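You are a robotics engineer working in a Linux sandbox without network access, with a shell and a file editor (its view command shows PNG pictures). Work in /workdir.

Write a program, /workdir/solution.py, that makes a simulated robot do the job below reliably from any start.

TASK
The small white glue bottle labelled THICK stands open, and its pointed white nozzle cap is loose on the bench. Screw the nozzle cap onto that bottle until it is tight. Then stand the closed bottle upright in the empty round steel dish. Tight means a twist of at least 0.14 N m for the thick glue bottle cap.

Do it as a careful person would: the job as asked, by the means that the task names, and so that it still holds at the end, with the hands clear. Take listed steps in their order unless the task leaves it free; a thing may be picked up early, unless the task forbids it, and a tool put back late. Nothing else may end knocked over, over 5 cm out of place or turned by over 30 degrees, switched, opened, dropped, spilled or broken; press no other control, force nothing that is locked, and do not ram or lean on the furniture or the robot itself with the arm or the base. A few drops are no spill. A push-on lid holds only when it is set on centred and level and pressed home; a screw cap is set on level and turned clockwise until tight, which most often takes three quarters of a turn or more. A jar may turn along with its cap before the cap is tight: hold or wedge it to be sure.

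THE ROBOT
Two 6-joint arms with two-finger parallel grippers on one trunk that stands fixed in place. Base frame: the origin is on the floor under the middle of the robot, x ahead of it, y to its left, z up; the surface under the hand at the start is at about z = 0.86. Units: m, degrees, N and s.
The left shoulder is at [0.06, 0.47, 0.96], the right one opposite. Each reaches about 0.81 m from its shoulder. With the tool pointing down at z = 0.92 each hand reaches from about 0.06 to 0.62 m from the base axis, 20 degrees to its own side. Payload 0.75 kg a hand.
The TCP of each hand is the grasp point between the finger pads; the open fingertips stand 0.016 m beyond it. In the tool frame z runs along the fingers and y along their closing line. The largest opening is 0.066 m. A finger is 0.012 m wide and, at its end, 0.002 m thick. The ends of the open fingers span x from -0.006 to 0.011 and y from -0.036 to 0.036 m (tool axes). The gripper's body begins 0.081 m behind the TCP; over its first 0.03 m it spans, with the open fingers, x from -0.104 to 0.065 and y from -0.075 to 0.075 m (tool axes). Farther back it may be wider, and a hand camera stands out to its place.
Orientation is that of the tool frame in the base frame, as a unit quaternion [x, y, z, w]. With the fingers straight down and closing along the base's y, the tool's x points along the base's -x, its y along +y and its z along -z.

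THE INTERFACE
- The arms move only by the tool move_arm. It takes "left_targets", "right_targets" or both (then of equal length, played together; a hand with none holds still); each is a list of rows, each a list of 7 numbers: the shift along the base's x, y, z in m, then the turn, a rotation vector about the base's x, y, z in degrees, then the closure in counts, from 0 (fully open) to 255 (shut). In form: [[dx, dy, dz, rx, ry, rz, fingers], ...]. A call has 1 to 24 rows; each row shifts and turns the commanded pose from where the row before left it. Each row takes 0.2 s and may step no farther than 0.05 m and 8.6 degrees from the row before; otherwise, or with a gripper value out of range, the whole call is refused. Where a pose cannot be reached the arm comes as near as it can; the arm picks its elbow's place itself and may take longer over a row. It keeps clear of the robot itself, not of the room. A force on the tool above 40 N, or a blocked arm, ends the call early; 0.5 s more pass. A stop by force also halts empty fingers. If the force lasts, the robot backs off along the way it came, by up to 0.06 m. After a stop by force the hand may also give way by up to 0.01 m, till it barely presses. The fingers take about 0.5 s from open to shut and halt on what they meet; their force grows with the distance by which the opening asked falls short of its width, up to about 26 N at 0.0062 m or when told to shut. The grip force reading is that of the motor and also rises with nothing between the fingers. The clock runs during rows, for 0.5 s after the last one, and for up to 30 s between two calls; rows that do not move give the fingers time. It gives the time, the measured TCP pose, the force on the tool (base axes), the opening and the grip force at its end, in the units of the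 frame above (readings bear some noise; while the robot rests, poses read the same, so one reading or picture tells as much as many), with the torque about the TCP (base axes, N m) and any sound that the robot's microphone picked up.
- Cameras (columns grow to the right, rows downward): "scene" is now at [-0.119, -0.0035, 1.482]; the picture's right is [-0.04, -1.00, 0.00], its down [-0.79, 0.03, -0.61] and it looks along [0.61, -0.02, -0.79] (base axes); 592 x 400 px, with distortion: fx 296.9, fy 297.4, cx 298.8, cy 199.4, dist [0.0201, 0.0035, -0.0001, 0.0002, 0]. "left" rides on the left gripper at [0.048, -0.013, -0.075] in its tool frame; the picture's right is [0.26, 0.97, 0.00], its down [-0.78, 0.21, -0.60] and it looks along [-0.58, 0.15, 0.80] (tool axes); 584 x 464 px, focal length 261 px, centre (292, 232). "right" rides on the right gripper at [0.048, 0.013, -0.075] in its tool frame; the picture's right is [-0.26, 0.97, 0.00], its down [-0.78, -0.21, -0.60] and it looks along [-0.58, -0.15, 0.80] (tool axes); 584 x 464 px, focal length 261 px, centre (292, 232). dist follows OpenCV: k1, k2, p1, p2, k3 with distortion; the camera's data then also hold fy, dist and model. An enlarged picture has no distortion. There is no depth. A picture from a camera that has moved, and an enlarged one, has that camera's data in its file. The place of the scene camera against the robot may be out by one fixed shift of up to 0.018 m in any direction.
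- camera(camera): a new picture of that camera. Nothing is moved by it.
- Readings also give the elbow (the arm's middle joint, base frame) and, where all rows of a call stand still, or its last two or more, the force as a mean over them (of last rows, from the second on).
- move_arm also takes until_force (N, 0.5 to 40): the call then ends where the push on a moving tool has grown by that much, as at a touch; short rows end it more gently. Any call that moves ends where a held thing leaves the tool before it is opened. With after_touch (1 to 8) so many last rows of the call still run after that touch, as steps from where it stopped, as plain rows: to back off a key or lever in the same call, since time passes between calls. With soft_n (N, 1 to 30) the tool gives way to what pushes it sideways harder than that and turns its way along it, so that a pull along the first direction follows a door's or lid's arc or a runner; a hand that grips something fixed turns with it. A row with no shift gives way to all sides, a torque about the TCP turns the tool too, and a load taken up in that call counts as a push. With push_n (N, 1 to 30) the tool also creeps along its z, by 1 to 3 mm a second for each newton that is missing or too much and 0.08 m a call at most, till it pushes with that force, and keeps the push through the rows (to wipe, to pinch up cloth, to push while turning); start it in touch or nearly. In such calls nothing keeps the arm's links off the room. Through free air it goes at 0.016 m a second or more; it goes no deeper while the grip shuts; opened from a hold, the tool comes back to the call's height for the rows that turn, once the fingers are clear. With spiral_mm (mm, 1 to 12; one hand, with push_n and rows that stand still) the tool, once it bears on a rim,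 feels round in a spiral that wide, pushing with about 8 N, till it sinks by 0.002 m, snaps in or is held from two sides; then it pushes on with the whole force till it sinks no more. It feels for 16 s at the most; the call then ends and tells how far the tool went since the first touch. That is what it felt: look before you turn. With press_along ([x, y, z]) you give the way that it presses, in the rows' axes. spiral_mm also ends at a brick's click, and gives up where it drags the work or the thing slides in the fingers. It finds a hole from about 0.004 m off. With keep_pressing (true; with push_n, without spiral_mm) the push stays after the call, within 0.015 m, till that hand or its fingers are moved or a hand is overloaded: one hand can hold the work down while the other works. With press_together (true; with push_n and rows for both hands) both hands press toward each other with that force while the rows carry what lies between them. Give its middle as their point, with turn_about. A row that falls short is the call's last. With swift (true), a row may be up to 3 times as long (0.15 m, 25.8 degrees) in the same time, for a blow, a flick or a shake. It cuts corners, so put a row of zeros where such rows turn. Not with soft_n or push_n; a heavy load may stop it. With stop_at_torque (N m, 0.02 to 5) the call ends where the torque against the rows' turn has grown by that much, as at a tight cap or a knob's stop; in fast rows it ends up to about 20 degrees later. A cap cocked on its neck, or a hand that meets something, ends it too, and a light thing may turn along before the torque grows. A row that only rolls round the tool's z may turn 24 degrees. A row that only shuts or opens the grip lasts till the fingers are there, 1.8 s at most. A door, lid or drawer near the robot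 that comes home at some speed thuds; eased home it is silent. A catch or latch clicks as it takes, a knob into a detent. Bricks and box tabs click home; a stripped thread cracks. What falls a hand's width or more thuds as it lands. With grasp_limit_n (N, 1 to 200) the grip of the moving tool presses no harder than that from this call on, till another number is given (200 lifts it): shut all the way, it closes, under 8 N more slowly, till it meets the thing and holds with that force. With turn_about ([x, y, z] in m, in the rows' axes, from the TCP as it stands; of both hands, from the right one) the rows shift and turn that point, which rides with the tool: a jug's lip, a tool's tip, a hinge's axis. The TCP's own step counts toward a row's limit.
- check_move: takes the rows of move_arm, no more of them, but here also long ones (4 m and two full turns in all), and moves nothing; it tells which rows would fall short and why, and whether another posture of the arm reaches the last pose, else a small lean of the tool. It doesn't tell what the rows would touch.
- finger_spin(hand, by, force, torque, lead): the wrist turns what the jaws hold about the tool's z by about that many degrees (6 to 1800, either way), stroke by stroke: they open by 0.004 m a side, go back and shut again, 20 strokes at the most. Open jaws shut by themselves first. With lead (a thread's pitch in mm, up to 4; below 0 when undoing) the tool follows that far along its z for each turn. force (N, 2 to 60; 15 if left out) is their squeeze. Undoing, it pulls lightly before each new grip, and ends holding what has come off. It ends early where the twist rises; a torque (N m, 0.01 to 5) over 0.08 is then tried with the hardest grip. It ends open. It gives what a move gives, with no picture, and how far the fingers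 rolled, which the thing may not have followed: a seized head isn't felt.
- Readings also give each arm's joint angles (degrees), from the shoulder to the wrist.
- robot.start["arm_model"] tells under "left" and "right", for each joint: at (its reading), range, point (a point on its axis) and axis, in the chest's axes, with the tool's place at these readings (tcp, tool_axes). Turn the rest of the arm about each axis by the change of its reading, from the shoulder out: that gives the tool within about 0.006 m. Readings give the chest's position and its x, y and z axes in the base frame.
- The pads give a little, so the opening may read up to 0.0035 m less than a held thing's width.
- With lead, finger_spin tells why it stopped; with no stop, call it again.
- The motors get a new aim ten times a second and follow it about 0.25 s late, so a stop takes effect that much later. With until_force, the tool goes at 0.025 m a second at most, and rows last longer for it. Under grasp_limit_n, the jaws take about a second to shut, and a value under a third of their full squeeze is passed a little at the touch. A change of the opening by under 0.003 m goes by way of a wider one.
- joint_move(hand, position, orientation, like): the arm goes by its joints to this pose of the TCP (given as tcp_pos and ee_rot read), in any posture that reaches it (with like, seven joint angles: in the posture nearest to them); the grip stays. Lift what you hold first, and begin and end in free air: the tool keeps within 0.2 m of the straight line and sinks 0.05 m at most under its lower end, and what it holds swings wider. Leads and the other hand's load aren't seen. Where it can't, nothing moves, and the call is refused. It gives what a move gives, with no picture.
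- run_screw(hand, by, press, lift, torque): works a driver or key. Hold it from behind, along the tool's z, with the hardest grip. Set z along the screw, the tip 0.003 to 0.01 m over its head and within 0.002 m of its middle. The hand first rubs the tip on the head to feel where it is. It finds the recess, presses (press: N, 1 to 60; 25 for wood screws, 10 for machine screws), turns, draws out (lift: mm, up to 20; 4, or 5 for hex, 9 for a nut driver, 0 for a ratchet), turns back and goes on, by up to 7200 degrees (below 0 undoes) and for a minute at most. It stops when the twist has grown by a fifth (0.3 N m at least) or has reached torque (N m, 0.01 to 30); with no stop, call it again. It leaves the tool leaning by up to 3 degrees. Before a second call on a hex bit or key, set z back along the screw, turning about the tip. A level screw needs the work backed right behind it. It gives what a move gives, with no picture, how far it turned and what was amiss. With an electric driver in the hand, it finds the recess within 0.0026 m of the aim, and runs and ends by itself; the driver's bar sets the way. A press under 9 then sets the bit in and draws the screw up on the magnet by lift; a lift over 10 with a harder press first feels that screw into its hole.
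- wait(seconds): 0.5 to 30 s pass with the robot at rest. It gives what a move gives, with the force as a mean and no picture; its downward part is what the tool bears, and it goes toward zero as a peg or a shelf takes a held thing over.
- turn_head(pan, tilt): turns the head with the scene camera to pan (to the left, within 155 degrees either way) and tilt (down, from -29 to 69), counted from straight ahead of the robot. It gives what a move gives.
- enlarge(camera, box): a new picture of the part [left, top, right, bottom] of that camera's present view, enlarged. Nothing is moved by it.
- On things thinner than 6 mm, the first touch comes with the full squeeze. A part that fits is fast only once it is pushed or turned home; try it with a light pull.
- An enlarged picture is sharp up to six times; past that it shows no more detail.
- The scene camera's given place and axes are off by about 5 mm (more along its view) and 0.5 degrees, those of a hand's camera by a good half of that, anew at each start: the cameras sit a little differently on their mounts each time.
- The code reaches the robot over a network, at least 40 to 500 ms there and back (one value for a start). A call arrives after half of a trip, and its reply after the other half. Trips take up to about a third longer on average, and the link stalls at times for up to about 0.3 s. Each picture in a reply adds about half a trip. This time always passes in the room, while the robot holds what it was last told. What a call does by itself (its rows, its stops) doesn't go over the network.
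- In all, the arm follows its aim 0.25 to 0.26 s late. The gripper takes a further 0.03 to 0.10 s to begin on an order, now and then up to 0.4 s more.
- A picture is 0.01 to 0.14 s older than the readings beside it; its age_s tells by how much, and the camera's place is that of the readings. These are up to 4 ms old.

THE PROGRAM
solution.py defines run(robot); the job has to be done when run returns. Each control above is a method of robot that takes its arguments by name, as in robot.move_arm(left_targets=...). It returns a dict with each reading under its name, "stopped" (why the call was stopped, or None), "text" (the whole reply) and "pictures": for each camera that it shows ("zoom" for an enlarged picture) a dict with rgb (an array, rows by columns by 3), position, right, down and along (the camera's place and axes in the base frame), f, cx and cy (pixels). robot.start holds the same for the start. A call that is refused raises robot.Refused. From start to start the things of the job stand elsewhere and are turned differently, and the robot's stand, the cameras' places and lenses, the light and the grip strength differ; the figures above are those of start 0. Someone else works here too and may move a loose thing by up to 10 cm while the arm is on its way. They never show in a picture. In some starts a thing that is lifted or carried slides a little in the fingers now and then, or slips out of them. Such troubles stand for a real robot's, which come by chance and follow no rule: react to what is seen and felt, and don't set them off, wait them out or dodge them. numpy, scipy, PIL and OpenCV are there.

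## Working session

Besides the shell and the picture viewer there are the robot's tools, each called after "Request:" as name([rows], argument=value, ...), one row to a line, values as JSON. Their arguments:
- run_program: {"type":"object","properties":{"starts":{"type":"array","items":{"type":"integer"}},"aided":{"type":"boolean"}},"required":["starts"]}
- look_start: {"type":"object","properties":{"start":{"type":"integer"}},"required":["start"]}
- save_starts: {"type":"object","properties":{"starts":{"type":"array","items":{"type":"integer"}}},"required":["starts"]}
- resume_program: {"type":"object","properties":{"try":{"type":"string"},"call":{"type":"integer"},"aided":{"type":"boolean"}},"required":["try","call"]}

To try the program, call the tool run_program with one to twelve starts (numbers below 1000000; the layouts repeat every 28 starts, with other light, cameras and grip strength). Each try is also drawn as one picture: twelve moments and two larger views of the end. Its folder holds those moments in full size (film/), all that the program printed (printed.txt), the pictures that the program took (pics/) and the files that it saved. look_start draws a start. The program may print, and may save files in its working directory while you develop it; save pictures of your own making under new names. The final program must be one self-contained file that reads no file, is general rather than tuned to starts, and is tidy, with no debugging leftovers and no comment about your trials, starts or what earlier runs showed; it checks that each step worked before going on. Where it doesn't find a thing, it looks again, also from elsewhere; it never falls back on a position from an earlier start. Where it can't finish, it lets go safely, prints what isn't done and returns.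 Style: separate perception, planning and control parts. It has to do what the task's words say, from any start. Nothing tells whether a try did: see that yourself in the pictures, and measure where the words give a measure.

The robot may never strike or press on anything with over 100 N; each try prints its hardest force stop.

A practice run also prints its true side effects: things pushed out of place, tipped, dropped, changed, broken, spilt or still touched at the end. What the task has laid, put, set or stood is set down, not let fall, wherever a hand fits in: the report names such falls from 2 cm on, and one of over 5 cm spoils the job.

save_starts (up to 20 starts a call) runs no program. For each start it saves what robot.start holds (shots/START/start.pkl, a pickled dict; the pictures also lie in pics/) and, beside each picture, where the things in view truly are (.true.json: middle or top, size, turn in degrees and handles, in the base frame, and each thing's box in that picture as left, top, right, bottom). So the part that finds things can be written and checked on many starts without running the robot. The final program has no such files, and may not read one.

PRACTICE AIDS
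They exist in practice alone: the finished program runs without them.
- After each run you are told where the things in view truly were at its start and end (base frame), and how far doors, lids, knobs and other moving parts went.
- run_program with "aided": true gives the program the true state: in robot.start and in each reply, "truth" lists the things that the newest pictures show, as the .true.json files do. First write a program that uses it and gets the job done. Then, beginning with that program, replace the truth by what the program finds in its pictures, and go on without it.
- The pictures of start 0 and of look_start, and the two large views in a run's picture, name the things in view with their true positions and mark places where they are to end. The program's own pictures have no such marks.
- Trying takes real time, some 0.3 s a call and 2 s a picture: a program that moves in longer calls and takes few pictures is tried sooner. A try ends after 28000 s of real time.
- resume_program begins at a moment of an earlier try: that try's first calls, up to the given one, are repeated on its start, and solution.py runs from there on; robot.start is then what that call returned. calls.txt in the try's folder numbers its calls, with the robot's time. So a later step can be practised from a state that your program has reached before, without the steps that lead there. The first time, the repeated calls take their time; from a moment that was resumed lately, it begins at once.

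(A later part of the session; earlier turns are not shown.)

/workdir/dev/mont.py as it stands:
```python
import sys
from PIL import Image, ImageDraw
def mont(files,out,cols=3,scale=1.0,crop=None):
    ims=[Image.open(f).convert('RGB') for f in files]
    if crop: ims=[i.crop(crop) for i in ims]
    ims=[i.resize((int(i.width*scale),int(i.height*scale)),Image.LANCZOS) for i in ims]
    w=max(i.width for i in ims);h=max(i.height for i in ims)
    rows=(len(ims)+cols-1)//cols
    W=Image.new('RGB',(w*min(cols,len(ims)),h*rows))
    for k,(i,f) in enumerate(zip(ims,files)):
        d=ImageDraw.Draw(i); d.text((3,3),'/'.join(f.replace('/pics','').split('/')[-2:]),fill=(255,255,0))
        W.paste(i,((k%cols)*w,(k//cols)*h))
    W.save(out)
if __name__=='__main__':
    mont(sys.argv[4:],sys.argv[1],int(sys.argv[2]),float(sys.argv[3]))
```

```bash
cd /workdir && cat src/d_ctrl.py dev/dbg.py dev/full.py dev/build.py
```

```text
# ======================================================================================
# Control: the arms
# ======================================================================================

class Hand:
    """One arm, moved in true (calibrated) poses, with the joints' stiction allowed for."""

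    # How far each joint's command runs ahead of the joint before it moves.
    DEAD_BAND = np.radians([0.14, 1.0, 0.25, 0.22, 0.25, 0.22])
    # Fine moves use the joints that stick least: the waist, the elbow and the wrist's bend.
    NIMBLE = np.array([1.0, 0.1, 1.0, 0.05, 1.0, 0.0])

    def __init__(self, robot, side, hands):
        self.robot, self.side, self.hands = robot, side, hands
        self.model = ArmModel(side, robot.start)
        self.chain = self.model.chain
        self.slack, self.closure, self.load = np.zeros(6), 0, None
        self.read(robot.start)

    def read(self, reply):
        value = {key[len(self.side) + 1:]: v for key, v in reply.items() if key.startswith(self.side + "_")}
        axes = Rotation.from_quat(value["ee_rot"]).as_matrix()
        self.q = self.chain.inverse(np.array(value["tcp_pos"]), axes,
                                    np.radians(value["joint angles"])[self.chain.index])[0]
        self.width = value["width"]
        self.twist = -float(np.array(value["moment"]) @ axes[:, 2])

    @property
    def pose(self):
        return self.chain.forward(self.q + self.model.offsets)[:2]

    @property
    def camera(self):
        return self.model.camera(self.q)

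    @property
    def holding(self):
        return self.load is not None and self.width > 0.5 * self.load.width

    def point(self, spot):
        """Where a spot given in the tool's axes is."""
        position, axes = self.pose
        return position + axes @ spot

    def bearing(self, point):
        """Heading from the shoulder to a point, in degrees."""
        dx, dy = point[:2] - self.chain.shoulder[:2]
        return np.degrees(np.arctan2(dy, dx))

    def call(self, control, **arguments):
        try:
            reply = getattr(self.robot, control)(**arguments)
        except self.robot.Refused as refusal:
            raise Failure(f"the robot refused a call: {refusal}")
        for hand in self.hands:
            hand.read(reply)
        if reply["stopped"]:
            self.slack = np.zeros(6)
        for hand in self.hands:
            if hand.load is not None and not hand.holding:
                name, hand.load = hand.load.solid.name, None
                raise Failure(f"the {name} slipped out of the {hand.side} hand")
        if reply["stopped"]:
            raise Failure(f"the {self.side} arm was stopped: {reply['stopped']}")

    def play(self, steps, rest=1, **options):
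        """Play shifts and turns (m, degrees), cut into rows that are allowed, then rest for some rows."""
        rows = []
        for step in steps:
            count = int(np.ceil(max(np.linalg.norm(step[:3]) / 0.045, np.linalg.norm(step[3:]) / 8.3, 1)))
            rows += [[*map(float, step / count), self.closure]] * count
        rows += [[0.0] * 6 + [self.closure]] * rest
        for i in range(0, len(rows), 24):
            self.call("move_arm", **{self.side + "_targets": rows[i:i + 24]}, **options)

    def _step(self, before, after):
        (p0, r0, _), (p1, r1, _) = self.chain.forward(before), self.chain.forward(after)
        return np.r_[p1 - p0, np.degrees(turn_vector(r1 @ r0.T))]

    def follow(self, path):
        """Go through a list of true joint angles."""
        q, command, steps = self.q, self.q + self.DEAD_BAND * self.slack, []
        for target in np.array(path) - self.model.offsets:
            self.slack = np.where(np.abs(target - q) > 0.0005, np.sign(target - q), self.slack)
            steps.append(self._step(command, target + self.DEAD_BAND * self.slack))
            q, command = target, target + self.DEAD_BAND * self.slack
        self.play(steps)

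    def move(self, position, axes):
        """Go straight to a pose; a second go makes up for what the arm fell short."""
        for _ in range(2):
            start, start_axes = self.pose
            rotation = turn_vector(axes @ start_axes.T)
            count = int(np.ceil(max(np.linalg.norm(position - start) / 0.012, np.linalg.norm(rotation) / 0.08, 1)))
            q, path = self.q + self.model.offsets, []
            for t in np.arange(1, count + 1) / count:
                q, error = self.chain.inverse(start + t * (position - start), turn(t * rotation) @ start_axes, q)
                if error > 0.004:
                    raise Failure(f"a pose is out of the {self.side} hand's reach")
                path.append(q)
            self.follow(path)
            if np.linalg.norm(self.pose[0] - position) < 0.007:
                return

    def _nimble_step(self, q, spot, shift):
        _, axes, jacobian = self.chain.forward(q)
        rate = (jacobian[:3] - skew(axes @ spot) @ jacobian[3:]) * self.NIMBLE
        return self.NIMBLE * (rate.T @ np.linalg.solve(rate @ rate.T + 1e-5 * np.eye(3), shift))

    def poise(self, position, axes, spot, height):
        """Go to where nudges that lower a spot of the tool by `height` end in a pose."""
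        q = self.chain.inverse(position, axes, self.q + self.model.offsets)[0]
        self.move(*self.chain.forward(q + self._nimble_step(q, spot, height * UP))[:2])

    def nudge(self, spot, shift):
        """Shift a spot of the tool a little."""
        before = self.q
        self.play([self._step(before, before + self._nimble_step(before + self.model.offsets, spot, shift))])
        self.slack = np.where(np.abs(self.q - before) > 0.001, np.sign(self.q - before), self.slack)

    def home_in(self, spot, target, tolerance=0.0012):
        """Nudge a spot of the tool onto a target."""
        for _ in range(12):
            error = target - self.point(spot)
            if np.linalg.norm(error) < tolerance:
                return
            self.nudge(spot, np.clip(0.8 * error, -0.005, 0.005))
        if np.linalg.norm(target - self.point(spot)) > 0.004:
            raise Failure(f"the {self.side} hand is held up short of its aim")

    def lower(self, spot, target, beyond):
        """Nudge a spot of the tool down through a target, till it is `beyond` under it or bears on
        something. Gives its last height over the target."""
        heights = []
        for _ in range(30):
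            error = target - self.point(spot)
            heights.append(-error[2])
            stalled = len(heights) > 4 and heights[-5] - heights[-1] < 0.001
            if heights[-1] < -beyond or (stalled and heights[-1] < 0.005):
                break
            self.nudge(spot, np.r_[0.7 * error[:2], -np.clip(heights[-1] / 3, 0.0017, 0.003)])
        return heights[-1]

    def roll(self, degrees, spot, **options):
        """Roll about the tool's z through a spot of the tool; positive is clockwise, seen from the wrist."""
        axes, count = self.chain.forward(self.q)[1], int(np.ceil(abs(degrees) / 8))
        lever = [axes @ yaw(degrees * i / count) @ spot for i in range(count + 1)]
        self.play([np.r_[a - b, axes[:, 2] * degrees / count] for a, b in zip(lever, lever[1:])], **options)
        self.slack[5] = np.sign(degrees) * self.chain.mirror

    def feel(self, degrees, spot):
        """Roll on a little, and give the twist that resists; the joint's friction is part of it."""
        self.roll(degrees, spot, rest=0)
        return self.twist

    def open(self, opening):
        self.load, self.closure = None, int(round(255 * (1 - opening / FULL_OPENING)))
        self.play([], rest=4)

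    def shut(self, grip):
        """Shut the fingers; they must stop at the width of the thing."""
        self.closure = 255
        self.play([], rest=8, grasp_limit_n=grip.force)
        if not grip.width - 0.008 < self.width < grip.width + 0.003:
            raise Failure(f"the {self.side} hand's fingers stopped at {1000 * self.width:.0f} mm")
"""dev wrapper: runs core.Job with tracing"""
import sys,time,pickle,traceback; sys.path.insert(0,'/workdir/dev')
from util import *
import core
TRACE=0
LOG=open('log.txt','w')
def log(*a): print(*a,file=LOG,flush=True)
def instrument(robot,job,drawing=True):
    t0=time.time()
    def tag(): return f"[{robot.n} t{robot.last.get('time') or ''}]"
    def wrap(cls,name,fmt=None):
        f=getattr(cls,name)
        def g(*a,**k):
            try: r=f(*a,**k)
            except Failure as e: log(tag(),name,'FAIL',e); raise
            if fmt: 
                s=fmt(r,*a,**k)
                if s: log(tag(),name,s)
            return r
        setattr(cls,name,staticmethod(g) if isinstance(cls.__dict__.get(name),staticmethod) else g)
    def tr(solid):
        t=robot.truth.get({'cap':CAPN,'dish':DISHN}.get(solid.name,BOT)); return t
    def err(solid,pose):
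        t=tr(solid)
        if not t: return ''
        h=0.058 if solid in(CLOSED,BODY) else solid.height
        return f"err {(pose.at(h/2)-t['centre'])*1000} truetilt {t['tilt']}"
    fp=core.fit_pose
    def fit_pose(view,solid,guess,span,depth,**k):
        pose,q=fp(view,solid,guess,span,depth,**k)
        if drawing: draw(view,[(solid,pose)],f'{robot.n}_{solid.name[:3]}')
        log(tag(),f'  fit {solid.name} span {span} q {q:.2f} share {visible_edges(view,solid,pose)[2]:.2f} shift {(pose.at(solid.anchor)-guess.at(solid.anchor))*1000} dtilt {angle_between(pose.axis,guess.axis):.1f}',err(solid,pose)); return pose,q
    core.fit_pose=fit_pose
    ff=core.fit_fingertips
    def fft(*a): r=ff(*a); log(tag(),'fingers',r[0]*1000,'%.2f'%r[1]); return r
    core.fit_fingertips=fft
    wrap(World,'_best_find',lambda r,w,v,s,u: f"{s[0].name} up={u} "+(f"{r.solid.name} {r.match:.2f} {r.spot[:2]*1000} {r.axis} {err(r.solid,resting(r.solid,r.spot,r.axis))}" if r else 'None'))
    wrap(World,'sight',lambda r,w,h,t: f"mark {t.mark} cost {w.calibration.cost:.0f} off {np.degrees(h.model.offsets)} {err(t.solid,t.pose)}")
    wrap(World,'sight_load',lambda r,w,h,*a: f"foot {h.load.pose.foot*1000} axis {h.load.pose.axis} w {h.width*1000:.1f}")
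    wrap(Planner,'transfer',lambda r,*a: r and f"{r[0].hand.side} slant {r[0].slant} ease {r[0].ease:.2f} goal {r[1].foot} {r[1].axis}")
    wrap(Planner,'twisting_stances',lambda r,*a: f"{r[0].at(0.068)} {r[0].axis}")
    wrap(Skills,'travel',lambda r,s,h,p,A: f"{h.side} to {p*1000} miss {(h.pose[0]-p)*1000} q {np.degrees(h.q).round()}")
    wrap(Skills,'pick',lambda r,s,n,st: f"{n} slant {st.slant} ease {st.ease:.2f} w {st.hand.width*1000:.1f} foot {st.hand.load.pose.foot*1000}")
    wrap(Hand,'home_in',lambda r,h,s,t,*a: f"{(t-h.point(s))*1000}")
    trace=[]
    wrap(Hand,'nudge',lambda r,h,s,d: trace.append(('n',h.point(s))))
    def path(t): s=' '.join(k+'%.1f,%.1f,%.1f'%tuple((p-t)*1000) for k,p in trace[-TRACE:] if TRACE and np.linalg.norm(p-t)<0.025); trace.clear(); return s
    wrap(Hand,'lower',lambda r,h,s,t,*b: f"{(h.point(s)-t)*1000} <{path(t)}> tilt {h.load.pose.out_of(*h.pose).tilt:.1f} F {robot.last.get(h.side+'_force')}")
    wrap(Hand,'roll',lambda r,h,d,s,**k: abs(d)>20 and f"{d} tcp {h.pose[0]*1000} twist {h.twist:.2f}")
    felt=[]
    def feel(r,h,d,s): felt.append(f"{r*100:.0f}"+(f"/{h.width*1000:.1f}" if h.load and abs(h.width-h.load.width)>0.00015 else ''))
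    wrap(Hand,'feel',feel)
    def yaws(): robot.camera(camera='right'); return f"yaw cap {robot.truth[CAPN]['yaw']} bot {robot.truth[BOT]['yaw']}" if CAPN in robot.truth and BOT in robot.truth else ''
    def flush(): s=' '.join(felt); felt.clear(); return s
    wrap(Skills,'_grip_cap_anew',lambda r,s,t,b: f"free: {flush()} | q6 {np.degrees(t.hand.q[5]):.0f} cap at {t.hand.load.pose.at(t.grip.height)*1000} axis {t.hand.load.pose.axis} {yaws()}")
    wrap(Skills,'_stroke',lambda r,s,t,b: f"{r:.3f}: {flush()} | q6 {np.degrees(t.hand.q[5]):.0f} {yaws()}")
    wrap(Hand,'shut',lambda r,h,g: f"{h.side} w {h.width*1000:.1f} f {robot.last.get(h.side+'_grasp_force')}")
    wrap(Skills,'_lift_bottle',lambda r,*a: str(r))
    call=Hand.call
    def c(h,control,**k):
        try: call(h,control,**k)
        finally:
            e=extra(robot.last)
            if 'sound' in e or 'stop' in e: log(tag(),'   !!',e[:300])
    Hand.call=c
    sv=Job.survey
    def survey(j):
        for h in j.hands: j.skills.park(h)
        snap(robot,j,f'state_{robot.n}.pkl'); log(tag(),'--- survey'); sv(j)
    Job.survey=survey
def snap(robot,job,name):
    w=job.world; w.robot=None
    for h in job.hands: h.robot=None
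    pickle.dump(job,open(name,'wb')); w.robot=robot
    for h in job.hands: h.robot=robot
def main(robot,state=None,**k):
    robot=Spy(robot); t=time.time()
    if state:
        job=pickle.load(open(state,'rb')); job.world.robot=robot
        for h in job.hands: h.robot=robot
        job.hands[0].call('wait',seconds=0.5)
    else: job=Job(robot)
    instrument(robot,job,**k)
    job.run()
    print('calls',robot.n,'real %.0f s'%(time.time()-t),'cpu %.0f'%time.process_time())
def restore(robot,state,**k):
    robot=Spy(robot); job=pickle.load(open(state,'rb')); job.world.robot=robot
    for h in job.hands: h.robot=robot
    job.hands[0].call('wait',seconds=0.5); instrument(robot,job,**k); return robot,job
import sys; sys.path.insert(0,'/workdir/dev'); import dbg
dbg.TRACE=9
def run(robot): dbg.main(robot)
import glob
src=''.join(open(f).read() for f in sorted(glob.glob('/workdir/src/*.py')))
open('/workdir/dev/core.py','w').write(src)
```

```bash
cd /workdir && grep -n "lower\|_lift" runs/033_start*/log.txt | cut -c1-260; echo; awk '/twisting_stances/{f=1} f' runs/033_start44/log.txt | head -60 | cut -c1-330
```

```text
runs/033_start1/log.txt:30:[40 t60.0] lower [1.13 0.6  0.09] <n-0.9,-0.9,3.5 n-0.5,-1.1,3.0 n0.4,0.1,1.5 n1.0,0.4,0.3 n1.1,0.6,0.2 n1.1,0.6,0.2 n1.0,0.6,0.2 n1.1,0.6,0.1> tilt 0.9 F [7.9, 5.4, 18.8]
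runs/033_start1/log.txt:51:[71 t108.4] lower [ 1.82  0.3  -0.48] <n-0.4,1.3,5.8 n-1.0,0.9,4.0 n0.1,0.2,2.5 n-0.3,-0.5,-0.1 n1.7,0.3,-0.4 n2.0,0.3,-0.4 n2.0,0.2,-0.5 n1.8,0.3,-0.5> tilt 0.4 F [9.1, 8.8, 11.0]
runs/033_start1/log.txt:78:[106 t157.4] lower [-0.69 -0.59 -5.41] <n0.0,0.0,8.0 n-0.6,-0.3,5.7 n-0.7,-0.4,2.6 n-0.2,0.1,2.7 n0.4,0.3,2.9 n0.2,0.2,0.6 n0.2,0.1,-1.0 n0.3,0.1,-1.8 n-0.7,-0.6,-5.4> tilt 0.7 F [16.9, 9.3, 3.0]
runs/033_start1/log.txt:82:[115 t] _lift_bottle True
runs/033_start1/log.txt:104:[222 t297.9] lower [ 0.36  0.22 -1.06] <n-0.3,-0.7,0.9 n-0.2,-0.7,1.1 n-0.0,-0.9,1.6 n1.0,0.8,1.2 n0.5,0.2,-0.9 n0.2,-0.1,-0.9 n0.2,-0.1,-0.8 n0.4,0.4,-1.1 n0.4,0.2,-1.1> tilt 1.3 F [14.6, 24.1, 8.1]
runs/033_start1/log.txt:128:[259 t355.3] lower [-0.45 -0.29 -2.6 ] <n1.0,-1.1,5.2 n0.6,-0.9,3.9 n0.7,-1.1,3.0 n1.1,-1.3,2.8 n1.0,-1.4,1.2 n0.8,-1.3,1.0 n0.7,-1.1,0.2 n0.4,-0.6,-0.8 n-0.4,-0.3,-2.6> tilt 0.7 F [11.7, -9.1, 13.0]
runs/033_start18/log.txt:24:[35 t61.3] lower [ 1.34 -1.21 -1.01] <n-2.0,-1.1,6.3 n-1.3,-0.5,3.6 n-1.7,-0.0,-0.6 n-1.0,-0.7,-0.8 n-0.9,-0.9,-0.7 n0.3,-0.4,-0.6 n1.3,-1.2,-1.0> tilt 1.3 F [5.4, -15.3, 9.0]
runs/033_start18/log.txt:51:[78 t130.7] lower [ 0.33 -0.22 -4.15] <n-1.3,0.3,10.9 n-0.1,-0.1,9.5 n-0.0,-0.9,4.7 n-0.0,-0.5,3.8 n0.5,-0.7,2.8 n1.0,-0.2,2.8 n0.2,-0.5,0.9 n-0.1,-1.0,-0.7 n0.3,-0.2,-4.2> tilt 1.1 F [13.2, 12.4, 2.3]
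runs/033_start18/log.txt:55:[86 t] _lift_bottle True
runs/033_start18/log.txt:77:[188 t275.4] lower [ 0.39  0.09 -0.7 ] <n-0.2,-0.5,7.2 n-0.1,-0.5,5.0 n0.6,0.2,4.6 n-0.1,-0.4,0.1 n0.0,-0.5,-0.6 n0.3,-0.2,-0.4 n0.4,-0.0,-0.6 n0.4,0.1,-0.7> tilt 0.9 F [21.1, 23.3, 6.1]
runs/033_start18/log.txt:100:[227 t336.2] lower [ 0.38 -0.52  1.45] <n-0.9,-0.2,10.3 n0.8,-0.1,7.4 n0.6,0.7,4.9 n0.4,0.6,3.1 n1.4,-1.2,1.8 n1.3,-1.4,1.8 n0.7,-0.7,1.6 n0.5,-0.6,1.5 n0.4,-0.5,1.4> tilt 1.6 F [12.4, -9.4, 12.6]
runs/033_start44/log.txt:30:[39 t54.2] lower [-0.32 -0.11 -4.76] <n0.6,0.6,8.7 n-0.0,-0.4,6.5 n-0.3,-0.5,4.8 n-0.3,-0.3,4.7 n0.3,0.0,0.3 n-0.4,-0.2,-0.5 n-0.4,-0.3,-1.9 n-0.3,-0.1,-4.8> tilt 1.4 F [6.9, 7.8, -2.5]
runs/033_start44/log.txt:34:[50 t] _lift_bottle True

[50 t] twisting_stances [0.34 0.03 0.96] [-0.2  -0.54  0.82]
[52 t75.2] travel right to [339.09  29.83 964.78] miss [-0.02  3.04  5.23] q [  59.   25.   78.   10.   45. -122.]
[53 t]   fit closed bottle span 0.006 q 0.84 share 0.80 shift [ 0.19 -0.19  0.59] dtilt 2.2 err [-6.91  1.81  0.76] truetilt 32
[53 t] sight_load foot [ 3.73  0.19 67.67] axis [-0.05 -0.01 -1.  ] w 16.5
[55 t82.3] travel left to [347.24 146.05 990.42] miss [-0.34 -1.15 -9.22] q [  28.    4.  120.   73.   52. -118.]
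[56 t]   fit body span 0.04 q 0.88 share 1.00 shift [ -5.41  -4.67 -11.66] dtilt 1.3 err [-11.4   -2.69  -9.05] truetilt 32
[58 t]   fit body span 0.015 q 0.82 share 1.00 shift [ 0.63 -1.32  1.09] dtilt 0.2 err [-10.76  -4.02  -6.96] truetilt 32
[60 t]   fit body span 0.01 q 0.80 share 1.00 shift [ 0.92 -0.67  0.65] dtilt 0.2 err [-8.84 -4.69 -5.31] truetilt 32
[62 t]   fit body span 0.006 q 0.71 share 1.00 shift [0.96 0.69 0.45] dtilt 0.9 err [-7.89 -3.99 -4.85] truetilt 32
[63 t90.1] home_in [ 0.47  0.31 -0.78]
[64 t92.6] shut left w 26.0 f 31.3
[76 t]   fit closed bottle span 0.01 q 0.79 share 0.78 shift [-1.01 -2.09 -4.27] dtilt 0.4 err [-6.99  1.76  1.26] truetilt 32
[84 t111.8] home_in [ 0.04 -0.11  0.39]
[85 t]   fit closed bottle span 0.01 q 0.80 share 0.78 shift [ 0.19  0.06 -0.38] dtilt 0.1 err [-6.77  1.82  0.89] truetilt 32
[89 t116.5] home_in [-0.47  0.31 -0.52]
[90 t]   fit closed bottle span 0.01 q 0.76 share 0.79 shift [ 0.26 -0.26 -0.14] dtilt 0.1 err [-6.5   1.58  1.76] truetilt 32
[91 t119.3] shut right w 16.2 f 31.3
[92 t] _grip_cap_anew free: -3 -2 4 -5 -1 -4 8 13 -5 1 | q6 -88 cap at [ 3.39 -0.24  9.96] axis [-0.01 -0.01 -1.  ] yaw cap 34.0 bot -47.0
[145 t] _stroke 0.368: -3 1 -3 3 -2 0 -2 -4 -4 -2 -3 -4 3 -2 1 1 -1 0 3 3 1 14 7 15 -1/16.6 -2/16.6 1/16.6 18/16.6 9/16.6 -6/16.6 0/16.6 -2/16.6 -1/16.6 4/16.6 -1/16.6 9/16.6 0/16.6 7/16.4 6/16.4 26/16.4 32/16.4 17/16.4 39/16.4 27/16.6 28/16.6 28/16.6 33/16.6 36/16.7 46/16.7 41/16.7 44/16.7 46/16.7 | q6 120 yaw cap -147.0 bot -4
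[148 t175.2] travel left to [ 231.48  470.1  1050.  ] miss [-0.38 -0.5   7.  ] q [  1. -36. 123.  -1.  93.   1.]
[150 t185.4] travel right to [348.79 -22.   958.37] miss [ 0.3  -0.46 -6.72] q [  59.   40.   49.   -4.   90. -151.]
[151 t]   fit closed bottle span 0.006 q 0.39 share 0.93 shift [5.07 4.58 2.69] dtilt 2.0 err [-5.    4.06  2.9 ] truetilt 7
[152 t]   fit closed bottle span 0.02 q 0.45 share 0.81 shift [-2.93 -1.67 -4.99] dtilt 1.4 err [-13.59  -2.44  -4.77] truetilt 7
[152 t] sight_load FAIL the right camera does not show the closed bottle where it should be
[153 t187.6] travel right to [348.79 -22.   958.37] miss [-0.19  0.43 -0.45] q [  58.   39.   51.   -3.   88. -152.]
[154 t]   fit closed bottle span 0.006 q 0.39 share 0.93 shift [5.19 4.52 3.34] dtilt 1.8 err [-5.34  4.33  2.89] truetilt 8
[155 t]   fit closed bottle span 0.02 q 0.43 share 0.93 shift [5.54 4.56 4.18] dtilt 1.7 err [-5.13  4.36  3.72] truetilt 8
[155 t] sight_load FAIL the right camera does not show the closed bottle where it should be
[156 t189.7] travel right to [348.79 -22.   958.37] miss [ 0.19 -0.35 -0.62] q [  58.   38.   51.   -3.   88. -152.]
[157 t]   fit closed bottle span 0.006 q 0.40 share 0.93 shift [5.19 4.48 3.2 ] dtilt 1.9 err [-5.03  4.48  2.57] truetilt 8
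[158 t]   fit closed bottle span 0.02 q 0.41 share 0.93 shift [5.46 4.52 3.83] dtilt 1.7 err [-4.86  4.51  3.2 ] truetilt 8
[158 t] sight_load FAIL the right camera does not show the closed bottle where it should be
[159 t191.8] travel right to [348.79 -22.   958.37] miss [ 0.98 -0.79  0.34] q [  58.   38.   51.   -4.   88. -151.]
[160 t]   fit closed bottle span 0.006 q 0.39 share 0.93 shift [5.07 4.41 2.8 ] dtilt 2.0 err [-4.97  3.93  2.16] truetilt 9
[161 t]   fit closed bottle span 0.02 q 0.43 share 0.93 shift [5.25 4.44 3.24] dtilt 1.8 err [-4.86  3.95  2.59] truetilt 9
[161 t] sight_load FAIL the right camera does not show the closed bottle where it should be
[162 t193.9] travel right to [348.79 -22.   958.37] miss [-1.62  0.41 -4.97] q [  58.   38.   52.   -3.   87. -152.]
[163 t]   fit closed bottle span 0.006 q 0.39 share 0.93 shift [5.05 4.45 2.8 ] dtilt 2.0 err [-5.06  4.43  2.83] truetilt 8
[164 t]   fit closed bottle span 0.02 q 0.43 share 0.93 shift [5.25 4.46 3.19] dtilt 1.8 err [-4.94  4.44  3.22] truetilt 8
[164 t] sight_load FAIL the right camera does not show the closed bottle where it should be
[165 t196.0] travel right to [348.79 -22.   958.37] miss [ 0.12 -0.71  7.27] q [  58.   38.   50.   -3.   89. -152.]
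[166 t]   fit closed bottle span 0.006 q 0.39 share 0.93 shift [5.08 4.45 2.96] dtilt 1.9 err [-5.92  4.06  3.25] truetilt 9
[167 t]   fit closed bottle span 0.02 q 0.41 share 0.93 shift [5.41 4.5  3.82] dtilt 1.7 err [-5.71  4.1   4.1 ] truetilt 9
[167 t] sight_load FAIL the right camera does not show the closed bottle where it should be
[168 t198.1] travel right to [348.79 -22.   958.37] miss [0.04 1.53 0.71] q [  58.   38.   51.   -3.   88. -152.]
[169 t]   fit closed bottle span 0.006 q 0.39 share 0.93 shift [5.22 4.4  3.3 ] dtilt 1.8 err [-4.96  3.6   3.04] truetilt 9
[170 t]   fit closed bottle span 0.02 q 0.42 share 0.93 shift [5.41 4.42 3.69] dtilt 1.7 err [-4.85  3.62  3.43] truetilt 9
[170 t] sight_load FAIL the right camera does not show the closed bottle where it should be
[171 t200.2] travel right to [348.79 -22.   958.37] miss [ 0.39 -0.46  0.02] q [  58.   38.   51.   -3.   88. -152.]
[172 t]   fit closed bottle span 0.006 q 0.39 share 0.93 shift [5.11 4.45 3.  ] dtilt 1.9 err [-5.74  3.45  3.04] truetilt 9
[173 t]   fit closed bottle span 0.02 q 0.44 share 0.92 shift [5.51 4.49 4.02] dtilt 1.6 err [-5.49  4.48  4.05] truetilt 9
[173 t] sight_load FAIL the right camera does not show the closed bottle where it should be
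[174 t202.3] travel right to [348.79 -22.   958.37] miss [-0.62 -0.68  0.11] q [  58.   38.   51.   -3.   88. -152.]
[175 t]   fit closed bottle span 0.006 q 0.41 share 0.93 shift [5.18 4.41 3.16] dtilt 1.9 err [-5.63  4.    3.27] truetilt 8
[176 t]   fit closed bottle span 0.02 q 0.42 share 0.92 shift [5.49 4.44 3.89] dtilt 1.6 err [-5.43  4.02  4.  ] truetilt 8
[176 t] sight_load FAIL the right camera does not show the closed bottle where it should be
[177 t204.4] travel right to [348.79 -22.   958.37] miss [ 0.06  2.1  -0.25] q [  58.   38.   51.   -3.   87. -152.]
[178 t]   fit closed bottle span 0.006 q 0.40 share 0.93 shift [5.19 4.36 3.29] dtilt 1.9 err [-5.81  4.16  3.08] truetilt 9
[179 t]   fit closed bottle span 0.02 q 0.43 share 0.92 shift [5.49 4.41 3.96] dtilt 1.6 err [-5.63  4.19  3.74] truetilt 9
[179 t] sight_load FAIL the right camera does not show the closed bottle where it should be
```

```bash
cd /workdir && ls runs/033_start44 | head -60; cat dev/util.py | head -80
```

```text
calls.txt
film
film.png
log.txt
pics
printed.txt
solution.py
state_9.pkl
v01_16_cap.jpg
v02_18_cap.jpg
v03_20_cap.jpg
v04_26_cap.jpg
v05_28_bot.jpg
v06_30_cap.jpg
v07_31_bot.jpg
v08_50_bod.jpg
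v09_53_clo.jpg
v10_56_bod.jpg
v11_58_bod.jpg
v12_60_bod.jpg
v13_62_bod.jpg
v14_76_clo.jpg
v15_85_clo.jpg
v16_90_clo.jpg
v17_151_clo.jpg
v18_152_clo.jpg
v19_154_clo.jpg
v20_155_clo.jpg
v21_157_clo.jpg
v22_158_clo.jpg
v23_160_clo.jpg
v24_161_clo.jpg
v25_163_clo.jpg
v26_164_clo.jpg
v27_166_clo.jpg
v28_167_clo.jpg
v29_169_clo.jpg
v30_170_clo.jpg
v31_172_clo.jpg
v32_173_clo.jpg
v33_175_clo.jpg
v34_176_clo.jpg
v35_178_clo.jpg
v36_179_clo.jpg
v37_181_clo.jpg
v38_182_clo.jpg
v39_184_clo.jpg
v40_185_clo.jpg
v41_187_clo.jpg
v42_188_clo.jpg
v43_190_clo.jpg
v44_191_clo.jpg
v45_193_clo.jpg
v46_194_clo.jpg
v47_196_clo.jpg
v48_197_clo.jpg
v49_199_clo.jpg
v50_200_clo.jpg
v51_202_clo.jpg
v52_203_clo.jpg
import sys,pickle
sys.path.insert(0,'/workdir/dev')
from core import *
import core
np.set_printoptions(precision=2,suppress=True,linewidth=200)
BOT,CAPN,DISHN='thick glue bottle','thick glue bottle cap','steel screw dish'
class Spy:
    def __init__(s,robot): s._r=robot; s.start=robot.start; s.Refused=robot.Refused; s.truth={}; s.last=robot.start; s.n=0; s._t(robot.start)
    def _t(s,r):
        for t in r.get('truth') or []: s.truth[t['name']]=t
    def __getattr__(s,k):
        if k.startswith('_'): raise AttributeError(k)
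        def f(**kw):
            r=getattr(s._r,k)(**kw); s._t(r); s.last=r; s.n+=1; return r
        return f
    def T(s,n): t=s.truth[n]; return f"{t['centre']} yaw {t['yaw']} tilt {t['tilt']} z {t['foot_top_z']}"
    def foot(s,n): return on_bench(s.truth[n]['centre'])
def extra(r):
    return ' | '.join(l for l in r['text'].split('\n') if not l.startswith(('left_','right_','chest','head','time','left joints','right joints')))
NV=[0]
def draw(view,items,name=None):
    im=cv2.resize((255*(view.image[...,::-1]/255.)**0.7).astype(np.uint8),None,fx=1.5,fy=1.5,interpolation=cv2.INTER_CUBIC)
    for solid,pose in items:
        P,T,_=visible_edges(view,solid,pose)
        if len(P)<3: continue
        uv,n=view.normals(P,T); off,w=view.nearest_edges(uv,n,3)
        for p,r,ww in zip(uv,off,w): cv2.circle(im,tuple(((p+.5)*1.5-.5).round().astype(int)),1,(0,255,0) if abs(r)<1.2 and ww>.2 else (0,0,255),-1)
    NV[0]+=1; cv2.imwrite(f'v{NV[0]:02d}_{name}.jpg',im)
def sight(cal,H,solid,guess,mark,span=0.015,name=''):
    v=H.view(guess+UP*solid.height/2,solid.height*0.5+span)
    pose,q=fit_pose(v,solid,Pose(guess,UP),span,min(span,0.02)); draw(v,[(solid,pose)],solid.name)
    c0=cal.cost
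    m=cal.add(H.model,H.q_seen,solid,pose.within(v.eye,v.axes),mark) if q>0.5 else None
    print(H.robot.n,'sight',H.side,solid.name,'q %.2f'%q,(pose.foot-guess)*1000,np.degrees(pose.axis[:2]),'mark',m,'dcost %.1f'%(cal.cost-c0))
    return m
def fingers(cal,H):
    H.set_opening(0.045,rest=4); p,R=H.pose
    pic=H.picture(p+R@[0.004,0,0.008],0.033); sh,q=fit_fingertips(View(pic,H.model.seat,H.model.seat_axes),FULL_OPENING*(1-H.closure/255))
    print('fingers',H.side,sh*1000,q); H.model.finger_shift=sh; cal.solve()
def settle(H,p,R,tol=0.0007,ztol=0.002,tries=8,point=np.zeros(3),verbose=True):
    for i in range(tries):
        p1,R1=H.pose; e=(p+R@point)-(p1+R1@point)
        if verbose: print('   settle',i,e*1000,np.degrees(turn_vector(R@R1.T)))
        if np.hypot(*e[:2])<tol and abs(e[2])<ztol: return True
        H.move(p,R)
    return False
def held(H,solid,guess,span=0.006,name='held'):
    g=guess.out_of(*H.pose); v=H.view(g.at(solid.height/2),solid.height*0.5+span)
    pose,q=fit_pose(v,solid,g,span,span); draw(v,[(solid,pose)],name)
    t=pose.within(*H.chain.forward(H.q_seen+H.model.offsets)[:2])
    print(H.robot.n,name,'q %.2f'%q,'foot',t.foot*1000,'axis',np.degrees(t.axis[:2]),'width %.1f'%(H.width*1000)); return t
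def save(name,cal,hands,**kw):
    st=[(h.model,h.slack,h.closure) for h in hands]; pickle.dump((cal,st,kw,hands[0].robot.start['pictures']),open(name,'wb'))
def load(robot,name):
    cal,st,kw,pics=pickle.load(open(name,'rb')); robot=Spy(robot); hands=[]
    robot.start=dict(robot.start); robot.start['pictures']=pics
    for side,(m,s,c) in zip(('left','right'),st):
        h=Hand.__new__(Hand); h.robot,h.side,h.hands,h.model,h.chain,h.slack,h.closure=robot,side,hands,m,m.chain,s,c; hands.append(h)
    hands[0].call('wait',seconds=0.5)
    return robot,cal,hands[0],hands[1],kw
def show(robot,R,tag,cam=True):
    p,A=R.pose
    s=f"{tag} n{robot.n} t{robot.last.get('time')} tcp {p*1000} q6 {np.degrees(R.q[5]):.0f} F {R.force} Mz {R.moment@R.chain.forward(R.q)[1][:,2]:.3f} w {R.width*1000:.1f} | {extra(robot.last)}"
    if cam: robot.camera(camera=R.side)
    print(s); print('     cap',robot.T(CAPN),' bot',robot.T(BOT))
def both(H,t,b,name='both'):
    v=H.view(b+UP*0.055,0.05); P,A,_=H.chain.forward(H.q_seen+H.model.offsets)
    c,qc=refine_pose(v,CAP,t.out_of(P,A),tilt_sd=0.003)
    a=np.linspace(0,6.28,24)[:,None]; F=frame_about(c.axis,np.array([1.,0,0])); ring=0.009*(np.cos(a)*F[:,0]+np.sin(a)*F[:,1])
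    draw(v,[(CAP,c)],name+'c')
    v.screens.append(ConvexHull(np.vstack([c.at(0)+ring,c.at(0.015)+ring])).equations)
    bb,qb=fit_pose(v,BOTTLE,Pose(b,UP),0.005,0.004); draw(v,[(BOTTLE,bb)],name+'b')
    t2=c.within(P,A)
    print('   cap-neck',(c.foot-bb.at(0.0575))*1000,'tilts',np.degrees(c.axis[:2]),np.degrees(bb.axis[:2]),'q %.2f %.2f'%(qc,qb),'inhand',t2.foot*1000,'b moved',(bb.foot-b)*1000)
    return t2,bb
```

```bash
cd /workdir && d=runs/033_start44 && python3 dev/mont.py /tmp/m.png 2 0.8 $d/v09_53_clo.jpg $d/v16_90_clo.jpg $d/v17_151_clo.jpg $d/v18_152_clo.jpg
```

```text
(no output)
```

View /tmp/m.png

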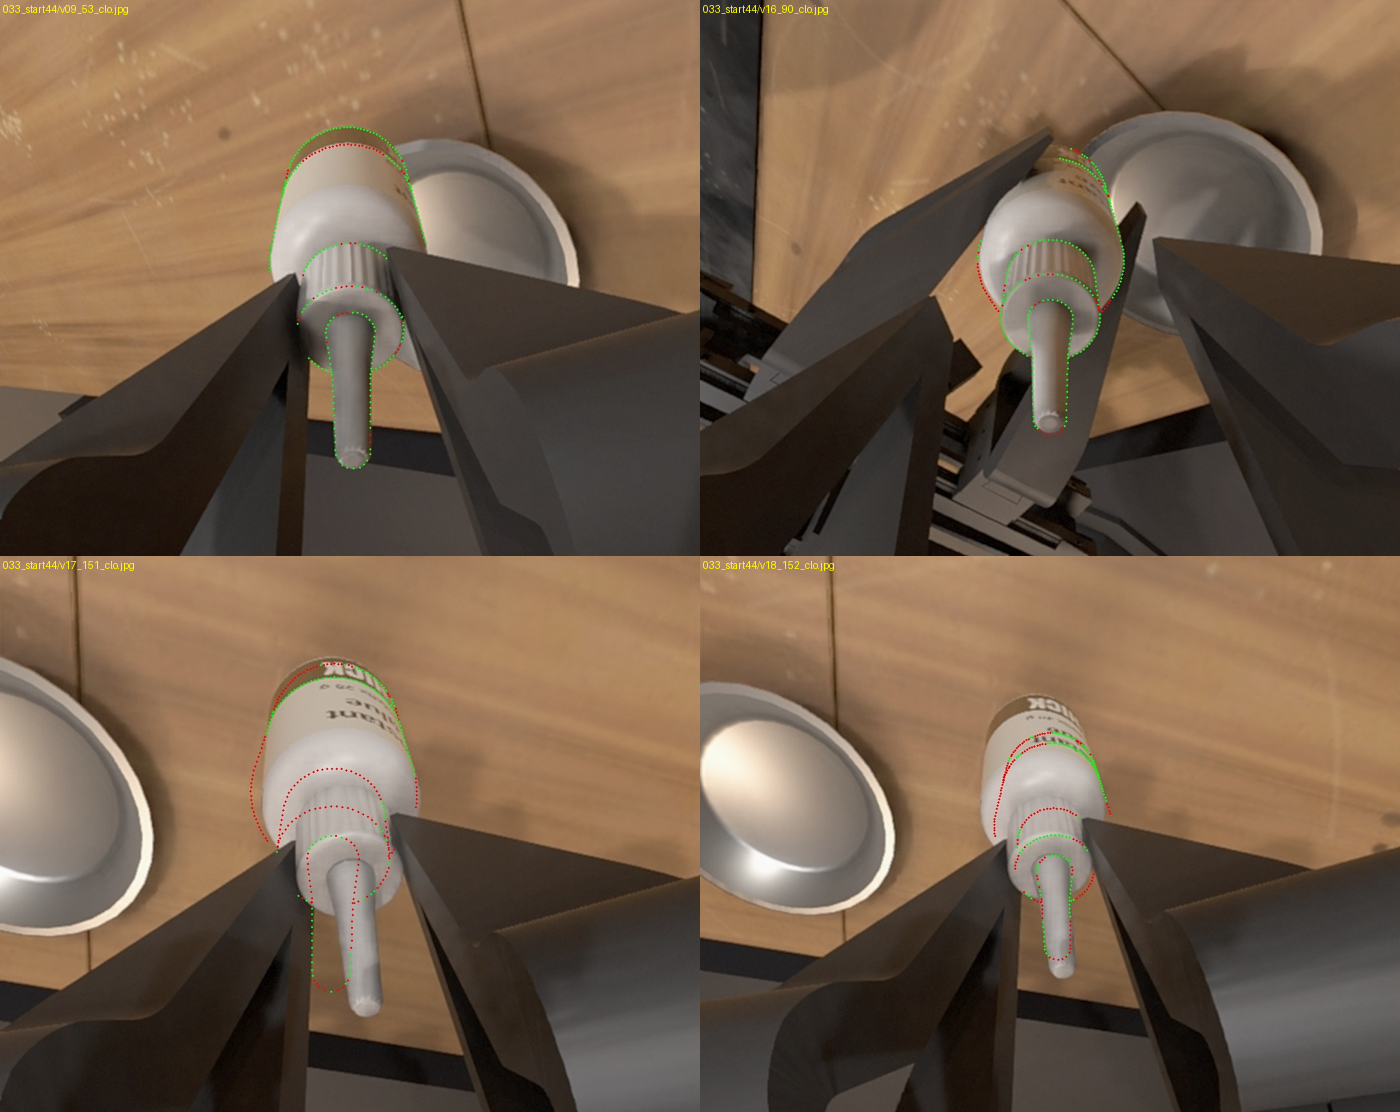

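```bash
cd /workdir && sed -n '1,12p;66,110p' runs/033_start18/log.txt | cut -c1-260; cat runs/033_start18/printed.txt; ls runs/033_start18 | grep -v "^v"
```

```text
[4 t8.6] travel left to [ 343.  470. 1050.] miss [-0.1  0.9  5.5] q [ -1. -15. 107.   1.  88.  -1.]
[6 t] fingers [ 6.92  2.93 -1.15] 0.80
[7 t16.3] travel right to [ 343. -470. 1050.] miss [-0.3 -1.3  4.3] q [ -1. -14. 107.   1.  88.  -1.]
[9 t] fingers [ 0.49 -1.09  1.64] 0.90
[9 t] --- survey
[12 t] _best_find dish up=True dish 0.90 [502.85  73.59] [0. 0. 1.] err [15.85  0.59  0.75] truetilt 0
[12 t] _best_find bottle up=True bottle 0.70 [560.76 -24.05] [0. 0. 1.] err [19.76 -1.05 -0.25] truetilt 0
[12 t] _best_find cap up=True cap 0.75 [465.88 -80.4 ] [0. 0. 1.] err [15.88 -0.4   0.32] truetilt 0
[12 t] transfer left slant 45 ease 0.71 goal [ 0.4  -0.14  0.86] [0. 0. 1.]
[14 t32.0] travel left to [499.52  11.31 969.37] miss [  0.28   1.29 -18.27] q [ 51.  34.  72. -26.  36.  37.]
[15 t] _best_find bottle up=True None
[16 t]   fit bottle span 0.05 q 0.91 share 1.00 shift [-19.01   5.24  -1.  ] dtilt 0.2 err [ 0.72  4.21 -1.25] truetilt 0
[102 t171.0] shut left w 26.5 f 23.6
[114 t]   fit closed bottle span 0.01 q 0.82 share 0.91 shift [-1.84 -1.17 -7.09] dtilt 0.6 err [1.14 1.78 0.74] truetilt 38
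[118 t188.3] home_in [ 0.24 -0.34  0.11]
[119 t]   fit closed bottle span 0.01 q 0.87 share 0.92 shift [ 0.15  0.57 -1.11] dtilt 0.4 err [1.2  2.4  0.64] truetilt 38
[120 t191.6] shut right w 16.8 f 23.9
[121 t] _grip_cap_anew free: -1 -2 -0 -6 -6 9 -1 -5 -3 -7 | q6 -91 cap at [ 3.66 -0.45 10.2 ] axis [-0.03 -0.   -1.  ] yaw cap -154.0 bot 62.0
[172 t] _stroke 0.289: -0 -0 1 -1 -0 14 -5 1 -2 16 -2 12 -2 -0 4 12 3 -3 12 -2 1 -4 4 12 3 1 2 1 9 17 0 12 4 -2 7 3 4 9 20 17 23 27 24 36 34/16.6 22/16.6 16/16.6 23/16.6 34/16.6 23/16.6 | q6 102 yaw cap 28.0 bot 52.0
[176 t252.8] travel left to [ 332.05  470.   1050.  ] miss [ 0.79  0.03 13.19] q [  1. -17. 107.   0.  90.  -2.]
[178 t263.7] travel right to [409.36 -42.08 958.69] miss [ 2.68  2.9  11.31] q [  51.   53.   22.   -1.  110. -161.]
[179 t]   fit closed bottle span 0.006 q 0.90 share 0.83 shift [1.16 0.49 1.05] dtilt 3.7 err [ 1.75  2.04 -0.59] truetilt 5
[179 t] sight_load foot [ 9.04 -0.43 68.01] axis [-0.09  0.   -1.  ] w 16.5
[188 t275.4] lower [ 0.39  0.09 -0.7 ] <n-0.2,-0.5,7.2 n-0.1,-0.5,5.0 n0.6,0.2,4.6 n-0.1,-0.4,0.1 n0.0,-0.5,-0.6 n0.3,-0.2,-0.4 n0.4,-0.0,-0.6 n0.4,0.1,-0.7> tilt 0.9 F [21.1, 23.3, 6.1]
[191 t287.1] travel right to [ 332.05 -470.   1050.  ] miss [-1.14 -0.59  9.45] q [ -1. -16. 106.   1.  93.  -2.]
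[191 t287.1] --- survey
[194 t] _best_find dish up=True dish 0.93 [490.18  76.52] [0. 0. 1.] err [3.18 3.52 0.75] truetilt 0
[194 t] _best_find bottle up=True closed bottle 0.69 [415.06 -37.38] [0. 0. 1.] err [4.06 3.62 0.  ] truetilt 0
[194 t] transfer left slant 60 ease 1.00 goal [0.49 0.08 0.86] [0. 0. 1.]
[197 t298.1] travel left to [390.79   4.66 985.07] miss [  1.84   0.64 -12.06] q [ 53.  25.  77.   6.  49. -11.]
[198 t] _best_find closed bottle up=True closed bottle 0.68 [414.69 -36.83] [0. 0. 1.] err [3.69 4.17 0.  ] truetilt 0
[199 t]   fit closed bottle span 0.015 q 0.94 share 1.00 shift [ 0.36 -0.76  0.13] dtilt 0.2 err [4.39 2.82 0.13] truetilt 0
[199 t] sight mark 9 cost 20 off [ 0.19  0.35 -0.37 -1.56  0.03  1.86] err [ 4.81  3.35 -0.35] truetilt 0
[201 t]   fit closed bottle span 0.015 q 0.94 share 1.00 shift [-0.5  -0.1  -0.57] dtilt 0.1 err [ 4.3   3.27 -0.92] truetilt 0
[201 t] sight mark 9 cost 23 off [ 0.15  0.26 -0.3  -1.36  0.04  1.54] err [ 4.17  3.43 -0.15] truetilt 0
[203 t]   fit closed bottle span 0.015 q 0.94 share 1.00 shift [ 0.32 -0.45 -0.42] dtilt 0.2 err [ 4.47  3.02 -0.57] truetilt 0
[203 t] sight mark 9 cost 25 off [ 0.12  0.24 -0.24 -1.26 -0.05  1.43] err [ 4.36  3.21 -0.3 ] truetilt 0
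[211 t314.2] home_in [ 0.72 -0.04  0.76]
[212 t317.6] shut left w 29.1 f 14.1
[212 t317.6] pick bottle slant 60 ease 1.00 w 29.1 foot [21.44  1.77 31.96]
[213 t320.4] travel left to [489.94  74.06 950.15] miss [  0.02   0.37 -21.75] q [ 39.  31.  75.  16.  48. -29.]
[214 t]   fit closed bottle span 0.006 q 0.86 share 0.94 shift [-0.2  -2.14 -7.08] dtilt 2.2 err [ 3.53  2.6  -1.06] truetilt 3
[214 t] sight_load foot [23.1  -1.09 39.14] axis [-0.51  0.04 -0.86] w 28.5
[215 t] _best_find dish up=True dish 0.69 [495.55  83.61] [0. 0. 1.] err [3.55 3.61 0.75] truetilt 0
[216 t]   fit dish span 0.015 q 0.59 share 0.55 shift [1.23 9.08 0.93] dtilt 0.8 err [-0.37  5.65  1.39] truetilt 0
[216 t] sight mark 8 cost 35 off [ 0.22  0.24 -0.27 -1.24 -0.02  1.44] err [-0.62  4.35  0.7 ] truetilt 0
[227 t336.2] lower [ 0.38 -0.52  1.45] <n-0.9,-0.2,10.3 n0.8,-0.1,7.4 n0.6,0.7,4.9 n0.4,0.6,3.1 n1.4,-1.2,1.8 n1.3,-1.4,1.8 n0.7,-0.7,1.6 n0.5,-0.6,1.5 n0.4,-0.5,1.4> tilt 1.6 F [12.4, -9.4, 12.6]
[231 t347.3] travel left to [ 330.23  470.   1050.  ] miss [-1.38  0.01 14.32] q [  0. -18. 108.   1.  89.  -1.]
[231 t347.3] --- survey
[234 t] _best_find dish up=True dish 0.79 [494.88  85.96] [0. 0. 1.] err [3.88 5.96 0.75] truetilt 0
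[234 t] _best_find bottle up=True closed bottle 0.67 [499.    89.52] [0. 0. 1.] err [10.    7.52 -4.  ] truetilt 0
The cap is turned to a twist of 0.29 N m.
Done: the bottle is closed tight and stands in the dish.
calls 234 real 586 s cpu 26
calls.txt
film
film.png
log.txt
pics
printed.txt
solution.py
state_191.pkl
state_231.pkl
state_39.pkl
state_9.pkl
```

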